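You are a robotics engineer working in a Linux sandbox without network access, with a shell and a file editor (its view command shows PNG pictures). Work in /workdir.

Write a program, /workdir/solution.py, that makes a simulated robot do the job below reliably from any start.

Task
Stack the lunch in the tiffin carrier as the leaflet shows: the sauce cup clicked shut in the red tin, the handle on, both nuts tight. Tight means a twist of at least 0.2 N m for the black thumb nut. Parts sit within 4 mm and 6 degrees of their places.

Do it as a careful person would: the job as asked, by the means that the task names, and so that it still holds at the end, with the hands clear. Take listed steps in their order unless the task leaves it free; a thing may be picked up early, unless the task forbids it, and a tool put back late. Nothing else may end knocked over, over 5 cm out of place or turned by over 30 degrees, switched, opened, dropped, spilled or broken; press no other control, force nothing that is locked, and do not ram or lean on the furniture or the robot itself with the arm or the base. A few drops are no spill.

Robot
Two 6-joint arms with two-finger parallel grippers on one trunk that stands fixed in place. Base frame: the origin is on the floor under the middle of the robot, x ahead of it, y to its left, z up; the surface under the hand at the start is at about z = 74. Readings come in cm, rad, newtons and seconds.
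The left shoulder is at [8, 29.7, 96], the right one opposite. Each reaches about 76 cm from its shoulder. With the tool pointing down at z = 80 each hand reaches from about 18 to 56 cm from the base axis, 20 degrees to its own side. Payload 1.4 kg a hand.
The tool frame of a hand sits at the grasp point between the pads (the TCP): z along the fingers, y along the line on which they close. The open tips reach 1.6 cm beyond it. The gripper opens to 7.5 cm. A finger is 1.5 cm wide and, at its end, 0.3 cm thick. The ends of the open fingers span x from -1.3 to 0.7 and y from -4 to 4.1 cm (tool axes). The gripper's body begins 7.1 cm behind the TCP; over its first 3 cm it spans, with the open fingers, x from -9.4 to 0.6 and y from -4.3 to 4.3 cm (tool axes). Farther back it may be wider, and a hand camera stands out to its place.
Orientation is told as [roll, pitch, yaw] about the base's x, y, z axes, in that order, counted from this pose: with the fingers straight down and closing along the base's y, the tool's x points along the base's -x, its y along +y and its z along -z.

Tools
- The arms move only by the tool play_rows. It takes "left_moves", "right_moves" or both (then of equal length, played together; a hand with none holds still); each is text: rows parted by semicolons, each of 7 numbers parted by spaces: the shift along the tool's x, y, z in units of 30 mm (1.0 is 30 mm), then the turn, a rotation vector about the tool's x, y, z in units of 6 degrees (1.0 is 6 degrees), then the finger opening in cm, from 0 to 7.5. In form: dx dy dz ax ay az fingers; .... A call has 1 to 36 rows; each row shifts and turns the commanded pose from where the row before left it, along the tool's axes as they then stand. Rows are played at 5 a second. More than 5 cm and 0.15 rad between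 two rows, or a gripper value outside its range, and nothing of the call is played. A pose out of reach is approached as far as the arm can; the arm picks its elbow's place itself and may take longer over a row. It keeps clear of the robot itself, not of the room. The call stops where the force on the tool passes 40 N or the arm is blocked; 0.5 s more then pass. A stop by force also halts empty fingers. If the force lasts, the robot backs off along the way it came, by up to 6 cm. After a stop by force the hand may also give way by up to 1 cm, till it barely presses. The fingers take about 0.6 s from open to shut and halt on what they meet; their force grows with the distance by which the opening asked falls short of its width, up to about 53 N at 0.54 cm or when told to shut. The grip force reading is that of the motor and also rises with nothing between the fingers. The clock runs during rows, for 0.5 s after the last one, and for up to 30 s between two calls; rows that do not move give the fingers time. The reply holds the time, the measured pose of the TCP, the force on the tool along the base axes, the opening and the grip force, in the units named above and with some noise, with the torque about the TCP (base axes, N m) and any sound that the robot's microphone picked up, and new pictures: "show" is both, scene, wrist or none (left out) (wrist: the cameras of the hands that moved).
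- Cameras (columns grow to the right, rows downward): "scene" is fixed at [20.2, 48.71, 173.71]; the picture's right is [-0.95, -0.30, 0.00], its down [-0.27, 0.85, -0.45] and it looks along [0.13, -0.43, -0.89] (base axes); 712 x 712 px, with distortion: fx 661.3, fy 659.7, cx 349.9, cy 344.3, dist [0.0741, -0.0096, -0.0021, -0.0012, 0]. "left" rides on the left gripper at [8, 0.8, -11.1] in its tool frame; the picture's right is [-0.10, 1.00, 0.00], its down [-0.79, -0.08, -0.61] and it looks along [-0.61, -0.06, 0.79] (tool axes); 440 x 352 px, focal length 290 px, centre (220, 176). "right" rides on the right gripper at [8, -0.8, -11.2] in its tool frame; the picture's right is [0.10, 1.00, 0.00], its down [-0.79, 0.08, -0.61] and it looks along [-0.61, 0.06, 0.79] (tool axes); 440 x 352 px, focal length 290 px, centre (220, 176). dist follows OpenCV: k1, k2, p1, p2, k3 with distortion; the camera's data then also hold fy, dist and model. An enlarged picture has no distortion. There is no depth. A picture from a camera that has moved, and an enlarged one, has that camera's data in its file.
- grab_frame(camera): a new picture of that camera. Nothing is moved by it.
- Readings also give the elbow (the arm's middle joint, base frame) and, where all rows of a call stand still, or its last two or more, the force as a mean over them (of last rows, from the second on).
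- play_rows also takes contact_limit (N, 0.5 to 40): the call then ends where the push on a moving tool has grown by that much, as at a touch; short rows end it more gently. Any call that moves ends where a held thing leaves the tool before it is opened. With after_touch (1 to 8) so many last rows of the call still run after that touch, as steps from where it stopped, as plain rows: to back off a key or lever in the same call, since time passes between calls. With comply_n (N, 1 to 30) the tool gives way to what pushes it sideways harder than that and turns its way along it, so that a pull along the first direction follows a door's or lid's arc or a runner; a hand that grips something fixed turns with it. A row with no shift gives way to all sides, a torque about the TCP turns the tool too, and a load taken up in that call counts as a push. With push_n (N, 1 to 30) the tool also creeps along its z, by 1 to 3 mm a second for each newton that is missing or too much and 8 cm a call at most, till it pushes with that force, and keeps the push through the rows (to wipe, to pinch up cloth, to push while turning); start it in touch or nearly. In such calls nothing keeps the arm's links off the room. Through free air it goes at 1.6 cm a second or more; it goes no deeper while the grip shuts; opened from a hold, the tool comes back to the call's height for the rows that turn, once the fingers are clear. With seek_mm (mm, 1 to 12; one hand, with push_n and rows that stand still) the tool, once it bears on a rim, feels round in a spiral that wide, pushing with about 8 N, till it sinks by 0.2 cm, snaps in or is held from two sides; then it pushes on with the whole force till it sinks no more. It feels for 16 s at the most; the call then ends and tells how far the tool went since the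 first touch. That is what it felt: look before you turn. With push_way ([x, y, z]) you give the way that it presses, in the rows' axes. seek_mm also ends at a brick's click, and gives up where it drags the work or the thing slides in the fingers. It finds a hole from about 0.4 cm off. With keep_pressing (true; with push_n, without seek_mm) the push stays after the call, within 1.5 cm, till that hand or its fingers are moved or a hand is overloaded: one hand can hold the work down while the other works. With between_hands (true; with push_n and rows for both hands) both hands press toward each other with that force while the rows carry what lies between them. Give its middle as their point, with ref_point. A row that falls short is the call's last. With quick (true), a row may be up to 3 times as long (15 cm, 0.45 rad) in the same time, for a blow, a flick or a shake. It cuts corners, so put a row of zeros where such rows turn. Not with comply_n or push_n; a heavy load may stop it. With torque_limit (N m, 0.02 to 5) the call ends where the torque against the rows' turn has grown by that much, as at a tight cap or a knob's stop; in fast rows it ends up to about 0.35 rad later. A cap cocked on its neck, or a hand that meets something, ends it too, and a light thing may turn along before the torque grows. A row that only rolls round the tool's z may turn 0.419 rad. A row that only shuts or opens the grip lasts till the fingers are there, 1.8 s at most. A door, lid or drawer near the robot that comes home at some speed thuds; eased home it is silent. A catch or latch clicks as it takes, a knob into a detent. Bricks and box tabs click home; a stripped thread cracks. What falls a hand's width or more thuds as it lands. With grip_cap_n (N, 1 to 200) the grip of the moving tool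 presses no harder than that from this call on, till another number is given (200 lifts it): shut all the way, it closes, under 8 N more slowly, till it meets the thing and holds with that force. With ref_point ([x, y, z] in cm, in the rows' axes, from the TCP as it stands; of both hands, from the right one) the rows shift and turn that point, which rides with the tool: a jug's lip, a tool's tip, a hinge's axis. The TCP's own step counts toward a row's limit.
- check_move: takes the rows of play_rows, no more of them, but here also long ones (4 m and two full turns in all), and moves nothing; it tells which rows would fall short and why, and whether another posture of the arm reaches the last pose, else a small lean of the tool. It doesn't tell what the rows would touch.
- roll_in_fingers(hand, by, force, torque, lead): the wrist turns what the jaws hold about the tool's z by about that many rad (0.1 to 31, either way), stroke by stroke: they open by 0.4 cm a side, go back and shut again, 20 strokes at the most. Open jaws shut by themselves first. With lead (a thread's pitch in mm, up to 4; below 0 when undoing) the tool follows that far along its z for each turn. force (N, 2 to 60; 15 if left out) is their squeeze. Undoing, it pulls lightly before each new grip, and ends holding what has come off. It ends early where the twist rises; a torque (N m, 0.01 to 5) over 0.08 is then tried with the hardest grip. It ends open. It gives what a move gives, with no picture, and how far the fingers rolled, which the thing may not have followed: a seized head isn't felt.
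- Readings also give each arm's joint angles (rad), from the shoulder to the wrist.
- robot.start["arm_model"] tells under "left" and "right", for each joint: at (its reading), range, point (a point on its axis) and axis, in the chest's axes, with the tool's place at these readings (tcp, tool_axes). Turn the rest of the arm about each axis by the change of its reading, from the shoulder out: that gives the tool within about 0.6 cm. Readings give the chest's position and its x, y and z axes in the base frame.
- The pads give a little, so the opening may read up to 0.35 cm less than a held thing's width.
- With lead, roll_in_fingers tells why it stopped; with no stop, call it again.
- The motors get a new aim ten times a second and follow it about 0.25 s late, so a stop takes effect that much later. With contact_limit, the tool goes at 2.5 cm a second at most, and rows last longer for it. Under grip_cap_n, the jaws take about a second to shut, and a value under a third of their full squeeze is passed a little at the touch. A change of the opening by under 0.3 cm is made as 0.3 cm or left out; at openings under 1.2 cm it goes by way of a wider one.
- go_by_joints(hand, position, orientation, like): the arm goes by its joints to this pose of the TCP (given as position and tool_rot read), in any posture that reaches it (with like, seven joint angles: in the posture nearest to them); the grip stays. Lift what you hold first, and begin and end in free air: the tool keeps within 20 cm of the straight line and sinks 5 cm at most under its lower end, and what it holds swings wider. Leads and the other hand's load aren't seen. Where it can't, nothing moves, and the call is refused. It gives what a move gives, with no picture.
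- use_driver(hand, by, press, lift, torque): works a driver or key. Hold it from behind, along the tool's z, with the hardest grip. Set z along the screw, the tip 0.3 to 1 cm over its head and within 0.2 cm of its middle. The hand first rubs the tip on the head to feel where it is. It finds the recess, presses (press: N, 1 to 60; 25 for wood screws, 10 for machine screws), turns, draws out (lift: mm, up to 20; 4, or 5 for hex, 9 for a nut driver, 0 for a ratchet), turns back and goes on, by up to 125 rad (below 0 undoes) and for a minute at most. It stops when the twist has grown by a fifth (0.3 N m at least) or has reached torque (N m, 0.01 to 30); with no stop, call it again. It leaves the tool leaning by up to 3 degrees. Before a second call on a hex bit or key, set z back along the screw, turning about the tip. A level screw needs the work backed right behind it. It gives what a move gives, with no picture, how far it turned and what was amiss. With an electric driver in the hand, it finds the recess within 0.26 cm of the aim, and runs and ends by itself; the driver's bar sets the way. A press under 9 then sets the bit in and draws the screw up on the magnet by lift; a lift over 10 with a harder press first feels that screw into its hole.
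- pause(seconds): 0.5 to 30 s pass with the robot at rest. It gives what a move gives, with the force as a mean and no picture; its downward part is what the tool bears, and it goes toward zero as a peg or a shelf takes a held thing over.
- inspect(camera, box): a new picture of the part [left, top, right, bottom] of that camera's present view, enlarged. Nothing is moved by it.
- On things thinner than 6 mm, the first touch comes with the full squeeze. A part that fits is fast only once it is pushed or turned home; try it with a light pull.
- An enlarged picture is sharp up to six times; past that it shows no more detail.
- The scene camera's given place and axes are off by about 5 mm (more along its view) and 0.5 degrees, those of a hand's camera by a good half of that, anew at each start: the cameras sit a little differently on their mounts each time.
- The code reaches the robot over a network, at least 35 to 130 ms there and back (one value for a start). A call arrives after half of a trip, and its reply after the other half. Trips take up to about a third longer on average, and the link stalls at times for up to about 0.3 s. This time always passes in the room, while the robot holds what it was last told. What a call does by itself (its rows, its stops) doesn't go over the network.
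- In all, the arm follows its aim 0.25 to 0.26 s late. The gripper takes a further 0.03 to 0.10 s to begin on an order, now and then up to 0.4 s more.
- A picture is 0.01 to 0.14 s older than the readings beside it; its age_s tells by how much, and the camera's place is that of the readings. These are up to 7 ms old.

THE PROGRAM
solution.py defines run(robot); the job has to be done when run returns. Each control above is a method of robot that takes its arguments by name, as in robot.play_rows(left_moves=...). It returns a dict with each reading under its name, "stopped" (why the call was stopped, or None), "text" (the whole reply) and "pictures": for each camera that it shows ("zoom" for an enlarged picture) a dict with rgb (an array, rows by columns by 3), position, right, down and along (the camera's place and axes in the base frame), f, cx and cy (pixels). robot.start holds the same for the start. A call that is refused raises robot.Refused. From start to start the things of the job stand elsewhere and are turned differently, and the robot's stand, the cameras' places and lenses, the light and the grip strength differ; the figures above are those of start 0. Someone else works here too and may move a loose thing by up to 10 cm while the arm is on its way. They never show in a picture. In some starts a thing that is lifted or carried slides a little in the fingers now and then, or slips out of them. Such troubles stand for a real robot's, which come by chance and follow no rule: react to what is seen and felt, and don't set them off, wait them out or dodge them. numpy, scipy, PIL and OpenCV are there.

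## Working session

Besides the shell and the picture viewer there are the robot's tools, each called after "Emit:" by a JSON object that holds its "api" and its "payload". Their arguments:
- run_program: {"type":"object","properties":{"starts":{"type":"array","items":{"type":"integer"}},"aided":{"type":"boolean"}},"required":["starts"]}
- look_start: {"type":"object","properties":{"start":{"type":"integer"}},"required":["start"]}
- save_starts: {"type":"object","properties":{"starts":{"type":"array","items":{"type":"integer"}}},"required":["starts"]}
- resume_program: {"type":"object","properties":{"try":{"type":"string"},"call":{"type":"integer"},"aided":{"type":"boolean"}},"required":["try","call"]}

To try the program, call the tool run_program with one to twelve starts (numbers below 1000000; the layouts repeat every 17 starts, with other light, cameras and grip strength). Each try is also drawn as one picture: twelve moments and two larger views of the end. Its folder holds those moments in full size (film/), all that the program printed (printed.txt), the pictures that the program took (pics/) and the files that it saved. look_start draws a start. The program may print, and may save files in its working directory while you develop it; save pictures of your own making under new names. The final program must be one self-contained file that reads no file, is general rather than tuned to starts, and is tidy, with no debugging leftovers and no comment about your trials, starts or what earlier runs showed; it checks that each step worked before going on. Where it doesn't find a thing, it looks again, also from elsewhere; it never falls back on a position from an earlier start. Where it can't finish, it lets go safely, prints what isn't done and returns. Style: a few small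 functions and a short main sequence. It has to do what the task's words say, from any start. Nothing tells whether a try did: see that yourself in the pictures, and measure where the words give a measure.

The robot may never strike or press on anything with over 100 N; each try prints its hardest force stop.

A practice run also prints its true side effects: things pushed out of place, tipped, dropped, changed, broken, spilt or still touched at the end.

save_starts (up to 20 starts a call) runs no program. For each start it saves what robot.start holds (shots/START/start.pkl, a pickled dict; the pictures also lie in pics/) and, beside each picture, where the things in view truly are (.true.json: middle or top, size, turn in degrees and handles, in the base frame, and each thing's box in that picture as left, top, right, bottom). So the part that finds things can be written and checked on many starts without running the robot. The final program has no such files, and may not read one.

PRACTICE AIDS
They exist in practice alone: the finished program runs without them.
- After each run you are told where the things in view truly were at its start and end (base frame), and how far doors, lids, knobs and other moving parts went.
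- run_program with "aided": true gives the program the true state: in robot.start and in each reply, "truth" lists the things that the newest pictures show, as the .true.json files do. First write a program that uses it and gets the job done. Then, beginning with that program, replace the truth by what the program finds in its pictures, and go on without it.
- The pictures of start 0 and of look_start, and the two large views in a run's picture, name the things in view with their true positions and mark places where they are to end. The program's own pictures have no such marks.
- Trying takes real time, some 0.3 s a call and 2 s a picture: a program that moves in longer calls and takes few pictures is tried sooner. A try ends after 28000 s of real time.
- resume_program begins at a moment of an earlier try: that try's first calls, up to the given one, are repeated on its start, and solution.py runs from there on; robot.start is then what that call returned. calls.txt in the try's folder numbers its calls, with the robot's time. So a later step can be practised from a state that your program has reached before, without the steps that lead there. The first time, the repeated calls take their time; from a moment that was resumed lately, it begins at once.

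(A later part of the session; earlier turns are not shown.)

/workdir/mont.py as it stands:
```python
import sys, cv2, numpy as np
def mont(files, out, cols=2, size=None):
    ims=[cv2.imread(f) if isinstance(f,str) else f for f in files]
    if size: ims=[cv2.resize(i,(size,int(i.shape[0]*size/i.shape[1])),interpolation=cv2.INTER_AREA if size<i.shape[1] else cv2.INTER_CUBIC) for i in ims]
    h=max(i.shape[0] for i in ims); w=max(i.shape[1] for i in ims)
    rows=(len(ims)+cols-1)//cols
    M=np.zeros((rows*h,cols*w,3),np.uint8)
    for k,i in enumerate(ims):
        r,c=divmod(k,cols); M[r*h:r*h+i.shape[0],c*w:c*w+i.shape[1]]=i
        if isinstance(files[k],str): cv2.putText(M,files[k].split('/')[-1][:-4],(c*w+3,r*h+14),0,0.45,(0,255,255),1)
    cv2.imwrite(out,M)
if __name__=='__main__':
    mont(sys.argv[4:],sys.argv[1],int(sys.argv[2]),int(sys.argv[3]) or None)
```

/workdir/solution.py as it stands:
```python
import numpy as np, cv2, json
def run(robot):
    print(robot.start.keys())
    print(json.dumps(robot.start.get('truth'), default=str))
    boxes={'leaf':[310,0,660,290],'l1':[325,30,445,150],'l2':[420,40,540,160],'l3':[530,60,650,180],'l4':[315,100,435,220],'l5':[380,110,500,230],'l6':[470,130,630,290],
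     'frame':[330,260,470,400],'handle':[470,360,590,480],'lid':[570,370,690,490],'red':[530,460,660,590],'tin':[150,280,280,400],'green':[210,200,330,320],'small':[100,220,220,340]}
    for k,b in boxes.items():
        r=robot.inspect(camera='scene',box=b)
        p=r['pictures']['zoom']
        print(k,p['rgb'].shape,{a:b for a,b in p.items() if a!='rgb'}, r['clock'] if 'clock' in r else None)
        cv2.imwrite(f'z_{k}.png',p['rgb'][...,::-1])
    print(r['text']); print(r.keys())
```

View /tmp/a.png

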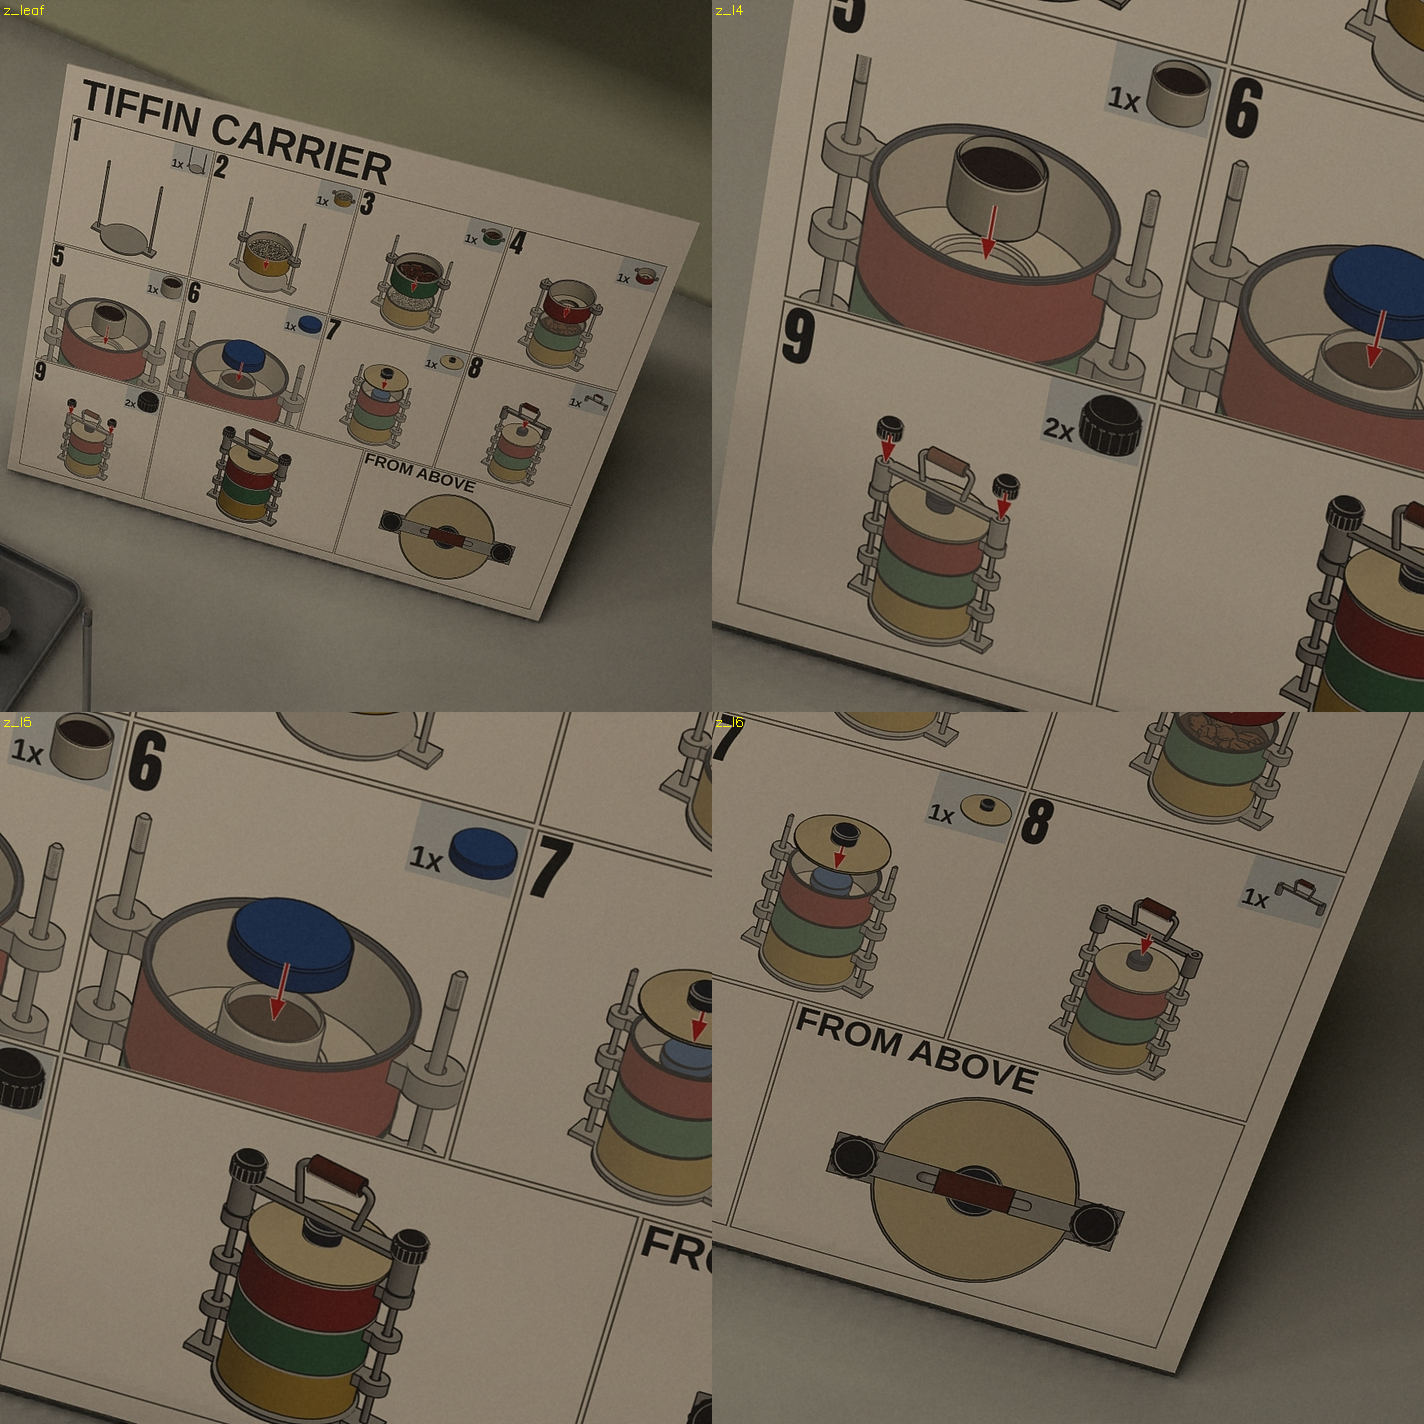

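View /tmp/b.png

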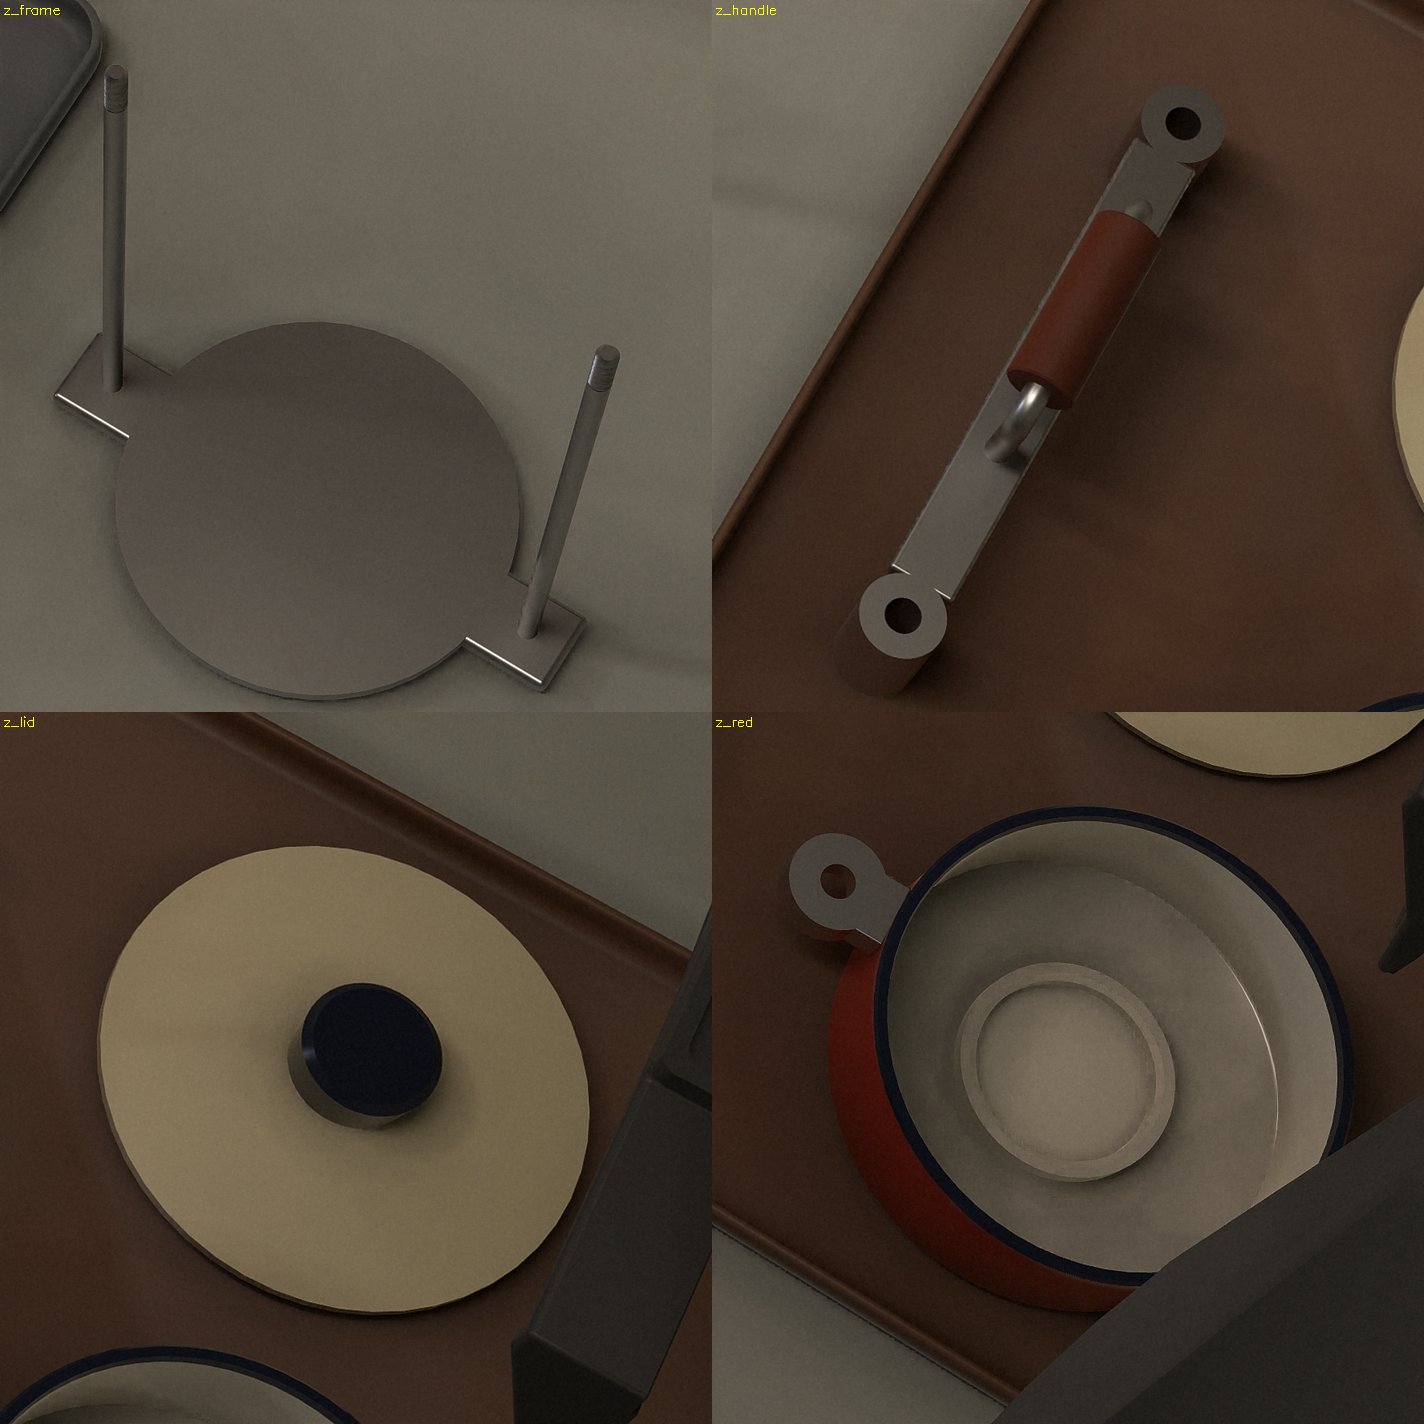

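View /tmp/c.png

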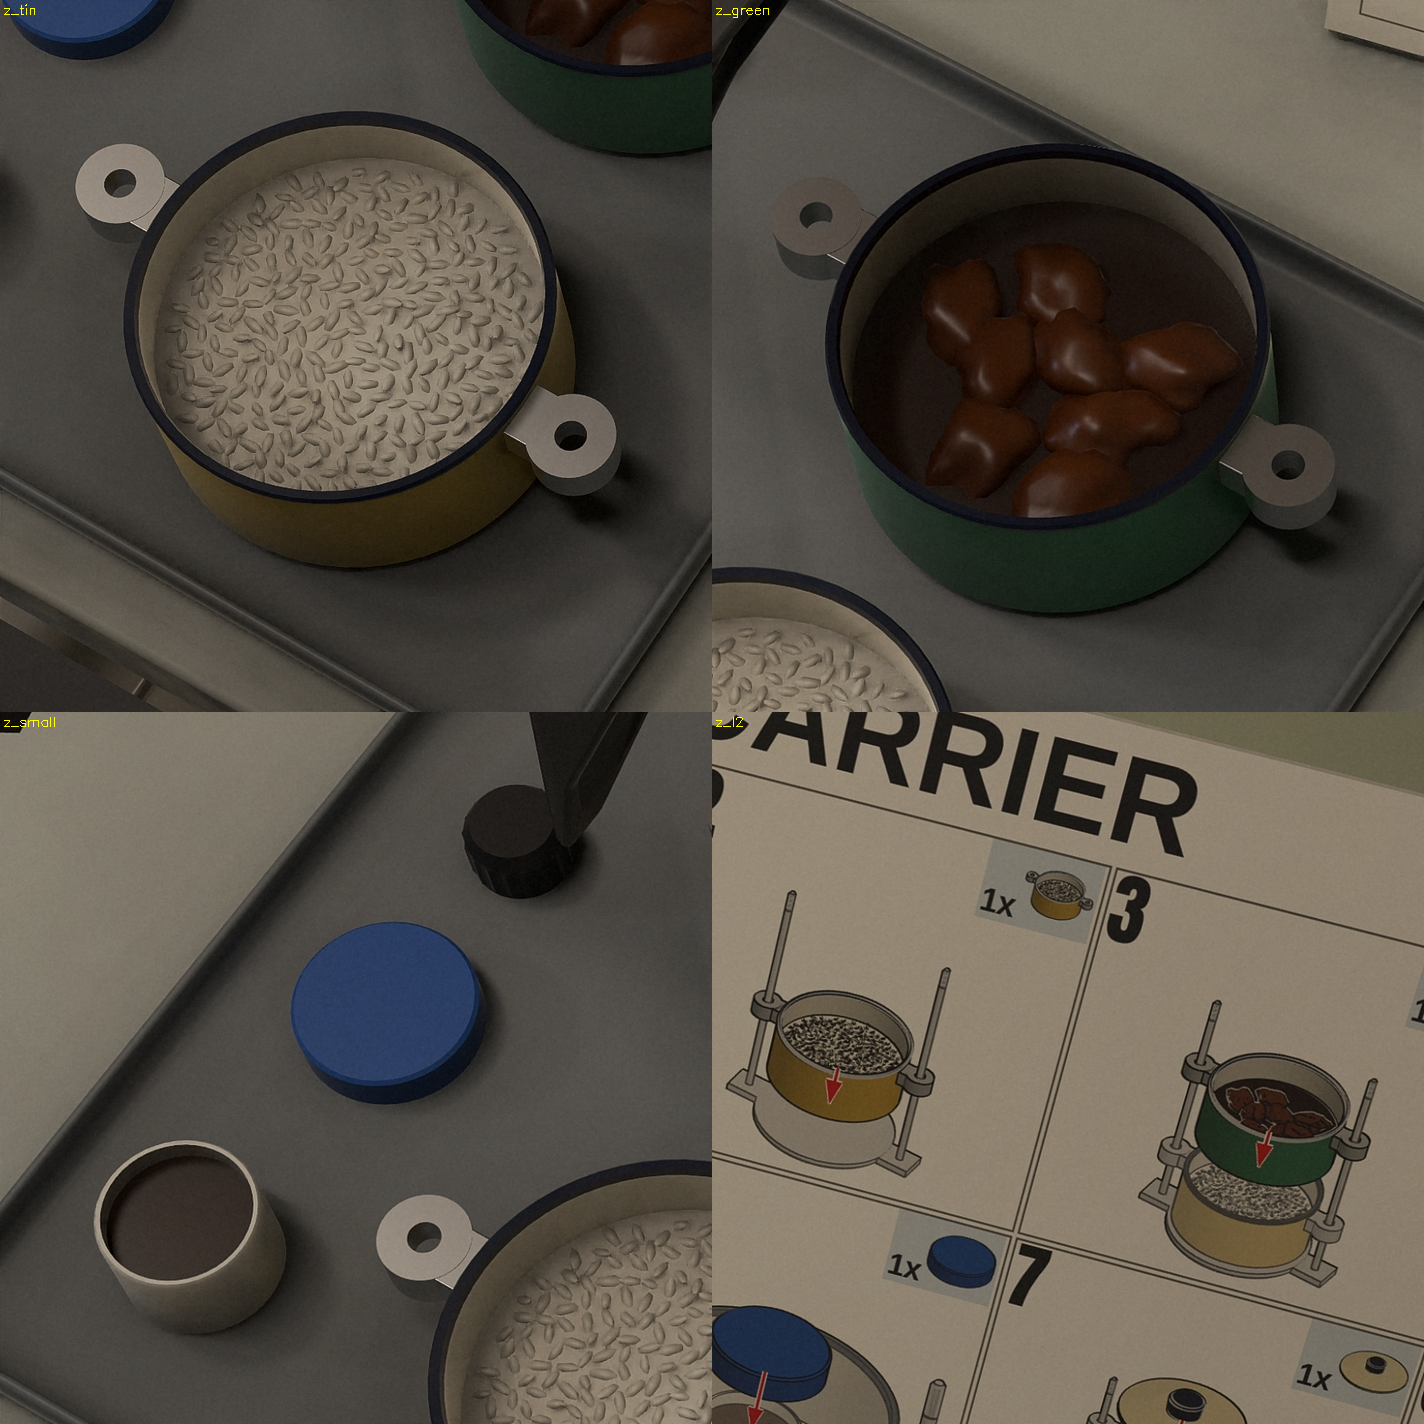

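```bash
mkdir -p /workdir/dev; cd /workdir
cat > dev/kin.py <<'E'
import numpy as np
from scipy.spatial.transform import Rotation as Rot
DOWN = np.diag([-1.0, 1.0, -1.0])
def rotv(v): return Rot.from_rotvec(v).as_matrix()
def vec(R): return Rot.from_matrix(R).as_rotvec()
def pose(R=np.eye(3), p=(0, 0, 0)):
    T = np.eye(4); T[:3, :3] = R; T[:3, 3] = p; return T
def inv(T): return pose(T[:3, :3].T, -T[:3, :3].T @ T[:3, 3])
def rpy_pose(p, rpy): return pose(Rot.from_euler('xyz', rpy).as_matrix() @ DOWN, p)
def axis_rot(a, t):
    K = np.array([[0, -a[2], a[1]], [a[2], 0, -a[0]], [-a[1], a[0], 0]])
    return np.eye(3) + np.sin(t) * K + (1 - np.cos(t)) * K @ K
class Chain:
    def __init__(s, start, side):
        m = start['arm_model'][side]; k = [0, 1, 3, 4, 5, 6]
        c = np.array(start['chest position'])
        s.at = np.array(m['at'])[k]; s.lim = np.array(m['range'])[k]
        s.pt = np.array(m['point'])[k] + c; ax = np.array(m['axis'])[k]; s.ax = ax / np.linalg.norm(ax, axis=1)[:, None]
        s.T0 = pose(Rot.from_matrix(np.array(m['tool_axes']).T).as_matrix(), np.array(m['tcp']) + c)
    def fk(s, q, full=False):
        T = np.eye(4); P = []; A = []
        for p, a, d in zip(s.pt, s.ax, q - s.at):
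            P.append(T[:3, :3] @ p + T[:3, 3]); A.append(T[:3, :3] @ a)
            R = axis_rot(a, d); T = T @ pose(R, p - R @ p)
        T = T @ s.T0
        return (T, np.array(P), np.array(A)) if full else T
    def ik(s, G, q=None):
        q = s.at.copy() if q is None else q.copy()
        for i in range(60):
            T, P, A = s.fk(q, True)
            e = np.r_[G[:3, 3] - T[:3, 3], 20 * vec(G[:3, :3] @ T[:3, :3].T)]
            if np.abs(e).max() < 0.01: break
            J = np.vstack([np.cross(A, T[:3, 3] - P).T, 20 * A.T])
            d = np.linalg.solve(J.T @ J + 0.5 * np.eye(6), J.T @ e)
            d *= min(1, 0.4 / np.abs(d).max())
            q = np.clip(q + d, s.lim[:, 0], s.lim[:, 1])
        return q, np.abs(e).max()
E
cat > /tmp/a.py <<'E'
import sys; sys.path.insert(0,'/workdir/dev')
from kin import *
import pickle
s=pickle.load(open('shots/0/start.pkl','rb'))
C=Chain(s,'right')
print(C.T0.round(3)); print(rpy_pose(s['right_position'],s['right_tool_rot']).round(3))
for i in (1,5,9):
    s2=pickle.load(open(f'shots/{i}/start.pkl','rb'))
    print(C.fk(np.array(s2['right_joint angles'])[[0,1,3,4,5,6]])[:3,3].round(2), s2['right_position'], [ (c,s2['pictures'][c]['f'],s2['pictures'][c]['rgb'].shape, s2['pictures'][c].get('dist')) for c in ('left','right')])
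for i in range(17):
    s2=pickle.load(open(f'shots/{i}/start.pkl','rb'))
    o=[]
    for h in ('left','right'):
        p=s2['pictures'][h]; T=rpy_pose(s2[h+'_position'],s2[h+'_tool_rot'])
        Cm=inv(T)@pose(np.c_[p['right'],p['down'],p['along']],p['position'])
        o.append((p['f'],Cm[:3,3].round(2).tolist(),Cm[:3,2].round(3).tolist()))
    print(i,o,s2['pictures']['scene']['f'])
for tilt in (0,10,20,30,40,50):
    row=[]
    for z in (76,80,85,90,93.5,96,99,102):
        ok=[]
        q=np.array([0,0.5,1.5,1.0,1.57,0])
        for r in np.arange(10,80,1.0):
            q2,e=C.ik(rpy_pose([6+r,-30,z],[0,-np.radians(tilt),0]),q)
            if e<0.05: ok.append(r); q=q2
        row.append(f'{z}:{ok[0]:.0f}-{ok[-1]:.0f}' if ok else f'{z}:none')
    print(tilt,row)
E
python3 /tmp/a.py
```

```text
[[-1.000e+00  1.000e-02 -1.300e-02  2.881e+01]
 [ 1.000e-02  1.000e+00 -5.000e-03 -4.153e+01]
 [ 1.300e-02 -5.000e-03 -1.000e+00  9.622e+01]
 [ 0.000e+00  0.000e+00  0.000e+00  1.000e+00]]
[[-1.000e+00  1.000e-02 -1.200e-02  2.880e+01]
 [ 1.000e-02  1.000e+00 -5.000e-03 -4.152e+01]
 [ 1.200e-02 -5.000e-03 -1.000e+00  9.622e+01]
 [ 0.000e+00  0.000e+00  0.000e+00  1.000e+00]]
[ 29.84 -39.17  96.33] [29.86, -39.15, 96.33] [('left', 290.1, (352, 440, 3), None), ('right', 290.1, (352, 440, 3), None)]
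[ 36.41 -22.87  96.55] [36.38, -22.9, 96.55] [('left', 290.1, (352, 440, 3), None), ('right', 290.1, (352, 440, 3), None)]
[32.15 -9.31 96.52] [32.1, -9.28, 96.52] [('left', 290.1, (352, 440, 3), None), ('right', 290.1, (352, 440, 3), None)]
0 [(290.1, [8.0, 0.84, -11.16], [-0.61, -0.058, 0.79]), (290.1, [8.02, -0.78, -11.2], [-0.609, 0.061, 0.791])] 661.3
1 [(290.1, [8.1, 0.78, -11.17], [-0.609, -0.06, 0.791]), (290.1, [8.03, -0.78, -11.17], [-0.61, 0.058, 0.79])] 804.6
2 [(290.1, [8.03, 0.83, -11.19], [-0.609, -0.061, 0.791]), (290.1, [8.05, -0.77, -11.15], [-0.609, 0.059, 0.791])] 891.2
3 [(290.1, [8.0, 0.85, -11.17], [-0.608, -0.061, 0.791]), (290.1, [8.02, -0.8, -11.17], [-0.61, 0.06, 0.79])] 970.5
4 [(290.1, [8.0, 0.71, -11.16], [-0.608, -0.06, 0.792]), (290.1, [7.98, -0.8, -11.2], [-0.61, 0.059, 0.791])] 970.5
5 [(290.1, [8.03, 0.72, -11.16], [-0.608, -0.06, 0.791]), (290.1, [8.0, -0.81, -11.16], [-0.61, 0.06, 0.79])] 970.5
6 [(290.1, [8.06, 0.77, -11.17], [-0.609, -0.059, 0.791]), (290.1, [8.02, -0.81, -11.2], [-0.608, 0.061, 0.791])] 634.1
7 [(290.1, [7.95, 0.75, -11.16], [-0.608, -0.059, 0.791]), (290.1, [7.98, -0.79, -11.2], [-0.607, 0.06, 0.792])] 759.4
8 [(290.1, [7.95, 0.78, -11.17], [-0.609, -0.059, 0.791]), (290.1, [8.01, -0.76, -11.17], [-0.609, 0.06, 0.791])] 970.5
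9 [(290.1, [8.0, 0.84, -11.2], [-0.609, -0.06, 0.791]), (290.1, [7.99, -0.77, -11.19], [-0.609, 0.058, 0.791])] 970.5
10 [(290.1, [8.05, 0.86, -11.18], [-0.61, -0.057, 0.79]), (290.1, [7.99, -0.79, -11.19], [-0.61, 0.061, 0.79])] 970.5
11 [(290.1, [7.96, 0.86, -11.18], [-0.61, -0.061, 0.79]), (290.1, [7.99, -0.79, -11.21], [-0.61, 0.059, 0.79])] 717.2
12 [(290.1, [8.04, 0.84, -11.15], [-0.61, -0.06, 0.79]), (290.1, [8.02, -0.76, -11.18], [-0.609, 0.058, 0.791])] 695.1
13 [(290.1, [8.04, 0.83, -11.15], [-0.61, -0.059, 0.79]), (290.1, [8.03, -0.79, -11.16], [-0.611, 0.061, 0.79])] 970.5
14 [(290.1, [8.02, 0.68, -11.18], [-0.609, -0.061, 0.791]), (290.1, [8.04, -0.81, -11.16], [-0.609, 0.059, 0.791])] 659.1
15 [(290.1, [8.05, 0.84, -11.19], [-0.61, -0.06, 0.79]), (290.1, [8.03, -0.77, -11.19], [-0.61, 0.059, 0.791])] 970.5
16 [(290.1, [8.04, 0.76, -11.19], [-0.608, -0.061, 0.791]), (290.1, [8.02, -0.79, -11.18], [-0.608, 0.059, 0.792])] 676.1
0 ['76:10-49', '80:10-48', '85:10-47', '90:10-45', '93.5:10-43', '96:10-40', '99:10-37', '102:14-31']
10 ['76:10-53', '80:10-52', '85:10-51', '90:10-50', '93.5:10-48', '96:10-46', '99:10-44', '102:10-41']
20 ['76:14-57', '80:10-57', '85:10-56', '90:10-54', '93.5:10-53', '96:10-51', '99:10-50', '102:10-47']
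30 ['76:19-61', '80:15-61', '85:10-60', '90:10-59', '93.5:10-57', '96:10-56', '99:10-54', '102:10-53']
40 ['76:23-65', '80:21-65', '85:12-64', '90:10-63', '93.5:10-62', '96:10-61', '99:10-59', '102:10-58']
50 ['76:26-69', '80:26-69', '85:21-68', '90:14-67', '93.5:12-66', '96:10-65', '99:10-64', '102:10-62']
```

```bash
cd /workdir; cat > dev/exp1.py <<'E'
import pickle, cv2, time
def run(robot):
    def rows(txt, **k):
        r=robot.play_rows(right_moves=txt, **k)
        print(txt[:40].ljust(40), r['clock'], r['right_position'], r['right_tool_rot'], r['right_wrist_force'], r['right_joint angles'], r['stopped'])
        return r
    print(robot.start['right_position'], robot.start['right_tool_rot'])
    for i in range(3): r=rows('0 0 0 0 0 0 7.5;0 0 0 0 0 0 7.5')
    print(r['text'])
    for ax in range(3):
        for sg in (1,-1):
            for i in range(5):
                v=[0]*6; v[ax]=sg*0.05
                rows(' '.join(map(str,v))+' 7.5')
    for ax in range(3):
        for sg in (1,-1,-1,1):
            v=[0]*6; v[ax]=sg*0.3
            rows(';'.join([' '.join(map(str,v))+' 7.5']*3))
            rows('0 0 0 0 0 0 7.5;0 0 0 0 0 0 7.5')
    for ax in range(3,6):
        for sg in (1,-1):
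            for i in range(4):
                v=[0]*6; v[ax]=sg*0.1
                rows(' '.join(map(str,v))+' 7.5')
    print(robot.check_move(right_moves='-10 0 0 0 0 0 7.5')['text'])
    print(robot.check_move(right_moves='-1 0 0 0 0 0 7.5')['text'])
    r=robot.grab_frame(camera='right'); print(r['text'], r.keys())
    for w in (7.5,4,2,0):
        rows(f'0 0 0 0 0 0 {w};'*4+f'0 0 0 0 0 0 {w}')
        r=robot.grab_frame(camera='right'); cv2.imwrite(f'f_{w}.png',r['pictures']['right']['rgb'][...,::-1])
    for b in ([170,100,280,188],[190,110,250,170],[0,0,440,352],[100,100,340,200]):
        r=robot.inspect(camera='right',box=b); p=r['pictures']['zoom']; print(r['text'],p['rgb'].shape,{a:b for a,b in p.items() if a!='rgb'})
    print(robot.pause(seconds=1)['text'])
    t=time.process_time(); a=np.random.rand(500,500); [a@a for i in range(20)]; print('cpu',time.process_time()-t)
E
cat dev/kin.py dev/exp1.py > solution.py
```

```text
(no output)
```

Emit:
{"api": "run_program", "payload": {"starts": [7]}}

```text
start 7: the program ran to its end; ended at 79 s after 97 calls; force stops 0; side effects: none; picture: runs/003_start7/film.png
truly, at the start (base frame, cm): tiffin frame middle [39.4, -0.4, 83.6], turned -93.0 degrees; yellow rice tin middle [28.9, 23.0, 76.9], turned -91.0 degrees; green adobo tin middle [42.9, 22.8, 76.9], turned -91.0 degrees; red sauce tin middle [31.4, -34.6, 76.9], turned -93.0 degrees; sauce cup middle [27.1, 36.5, 75.8], turned 89.0 degrees; tiffin lid middle [45.7, -33.7, 75.9], turned -107.0 degrees; carrying handle middle [39.1, -21.0, 78.5], turned -3.0 degrees; sauce cup lid middle [35.1, 36.4, 74.9], turned 89.0 degrees; black thumb nut middle [40.9, 36.3, 75.2], turned 89.0 degrees; black thumb nut middle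 [47.8, 38.1, 75.2], turned 83.0 degrees; grey tray middle [35.9, 26.9, 74.7], turned -91.0 degrees; brown tray middle [38.6, -31.0, 75.0], turned -93.0 degrees
truly, at the end (base frame, cm): tiffin frame middle [39.4, -0.4, 83.6], turned -93.0 degrees; yellow rice tin middle [28.9, 23.0, 76.9], turned -91.0 degrees; green adobo tin middle [42.9, 22.8, 76.9], turned -91.0 degrees; red sauce tin middle [31.4, -34.6, 76.9], turned -93.0 degrees; sauce cup middle [27.1, 36.5, 75.8], turned 89.0 degrees; tiffin lid middle [45.7, -33.7, 75.9], turned -107.0 degrees; carrying handle middle [39.1, -21.0, 78.5], turned -3.0 degrees; sauce cup lid middle [35.1, 36.4, 74.9], turned 89.0 degrees; black thumb nut middle [40.9, 36.3, 75.2], turned 89.0 degrees; black thumb nut middle [47.8, 38.1, 75.2], turned 83.0 degrees; grey tray middle [35.9, 26.9, 74.7], turned -91.0 degrees; brown tray middle [38.6, -31.0, 75.0], turned -93.0 degrees
8, 0.0, 1.696, 1.353, 1.58, -0.304] None
0 0 0 0 0 0 4;0 0 0 0 0 0 4;0 0 0 0 0 0  73.9 [29.73, -39.29, 98.41] [-0.005, 0.014, -0.012] [3.5, -1.4, 0.8] [-0.316, 0.101, 0.0, 1.703, 1.347, 1.58, -0.304] None
0 0 0 0 0 0 2;0 0 0 0 0 0 2;0 0 0 0 0 0  75.7 [29.85, -39.28, 98.5] [-0.007, 0.012, -0.011] [-1.8, 0.1, 0.1] [-0.314, 0.105, 0.0, 1.698, 1.349, 1.581, -0.304] None
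0 0 0 0 0 0 0;0 0 0 0 0 0 0;0 0 0 0 0 0  77.5 [29.85, -39.29, 98.5] [-0.007, 0.012, -0.011] [0.0, 0.2, 0.1] [-0.314, 0.105, 0.0, 1.698, 1.349, 1.581, -0.304] None
4.00 times; it has an f, cx and cy of its own (352, 440, 3) {'position': array([ 21.97, -39.92, 109.78]), 'right': array([-0.0863,  0.9963, -0.0034]), 'down': array([0.7957, 0.071 , 0.6016]), 'along': array([ 0.5996,  0.0491, -0.7988]), 'f': 1160.6, 'cx': 200.0, 'cy': 304.0, 'age_s': 0.05}
5.87 times; it has an f, cx and cy of its own (352, 440, 3) {'position': array([ 21.97, -39.92, 109.78]), 'right': array([-0.0863,  0.9963, -0.0034]), 'down': array([0.7957, 0.071 , 0.6016]), 'along': array([ 0.5996,  0.0491, -0.7988]), 'f': 1702.2, 'cx': 220.0, 'cy': 387.2, 'age_s': 0.034}
1.00 times; it has an f, cx and cy of its own (352, 440, 3) {'position': array([ 21.97, -39.92, 109.78]), 'right': array([-0.0863,  0.9963, -0.0034]), 'down': array([0.7957, 0.071 , 0.6016]), 'along': array([ 0.5996,  0.0491, -0.7988]), 'f': 290.1, 'cx': 220.0, 'cy': 176.0, 'age_s': 0.027}
1.83 times; it has an f, cx and cy of its own (352, 440, 3) {'position': array([ 21.97, -39.92, 109.78]), 'right': array([-0.0863,  0.9963, -0.0034]), 'down': array([0.7957, 0.071 , 0.6016]), 'along': array([ 0.5996,  0.0491, -0.7988]), 'f': 531.9, 'cx': 220.0, 'cy': 223.7, 'age_s': 0.031}
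clock: 79.4
left_position: [33.9, 28.95, 96.5]
left_tool_rot: [0.005, -0.007, -0.007]
left_wrist_force: [0.3, 0.6, -0.6]
left_mean force: [0.0, 0.17, -0.24]
left_torque: [0.01, -0.02, -0.01]
left_grip_width: 7.52
left_finger_force: 0.0
left_joint angles: [0.037, 0.188, 0.0, 1.676, 1.269, 1.576, 0.028]
left_elbow: [13.0, 29.72, 121.91]
right_position: [29.85, -39.29, 98.5]
right_tool_rot: [-0.007, 0.012, -0.011]
right_wrist_force: [-1.3, -0.1, -0.3]
right_mean force: [-0.31, -0.19, 0.05]
right_torque: [0.01, -0.01, 0.04]
right_grip_width: 0.0
right_finger_force: 41.5
right_joint angles: [-0.314, 0.105, 0.0, 1.698, 1.349, 1.581, -0.304]
right_elbow: [10.54, -31.5, 122.29]
chest position: [0.01, 0.01, 96.02]
chest axes: [[1.0, 0.0, 0.0], [0.0, 1.0, 0.0], [0.0, 0.0, 1.0]]
cpu 0.07648727000000005
```

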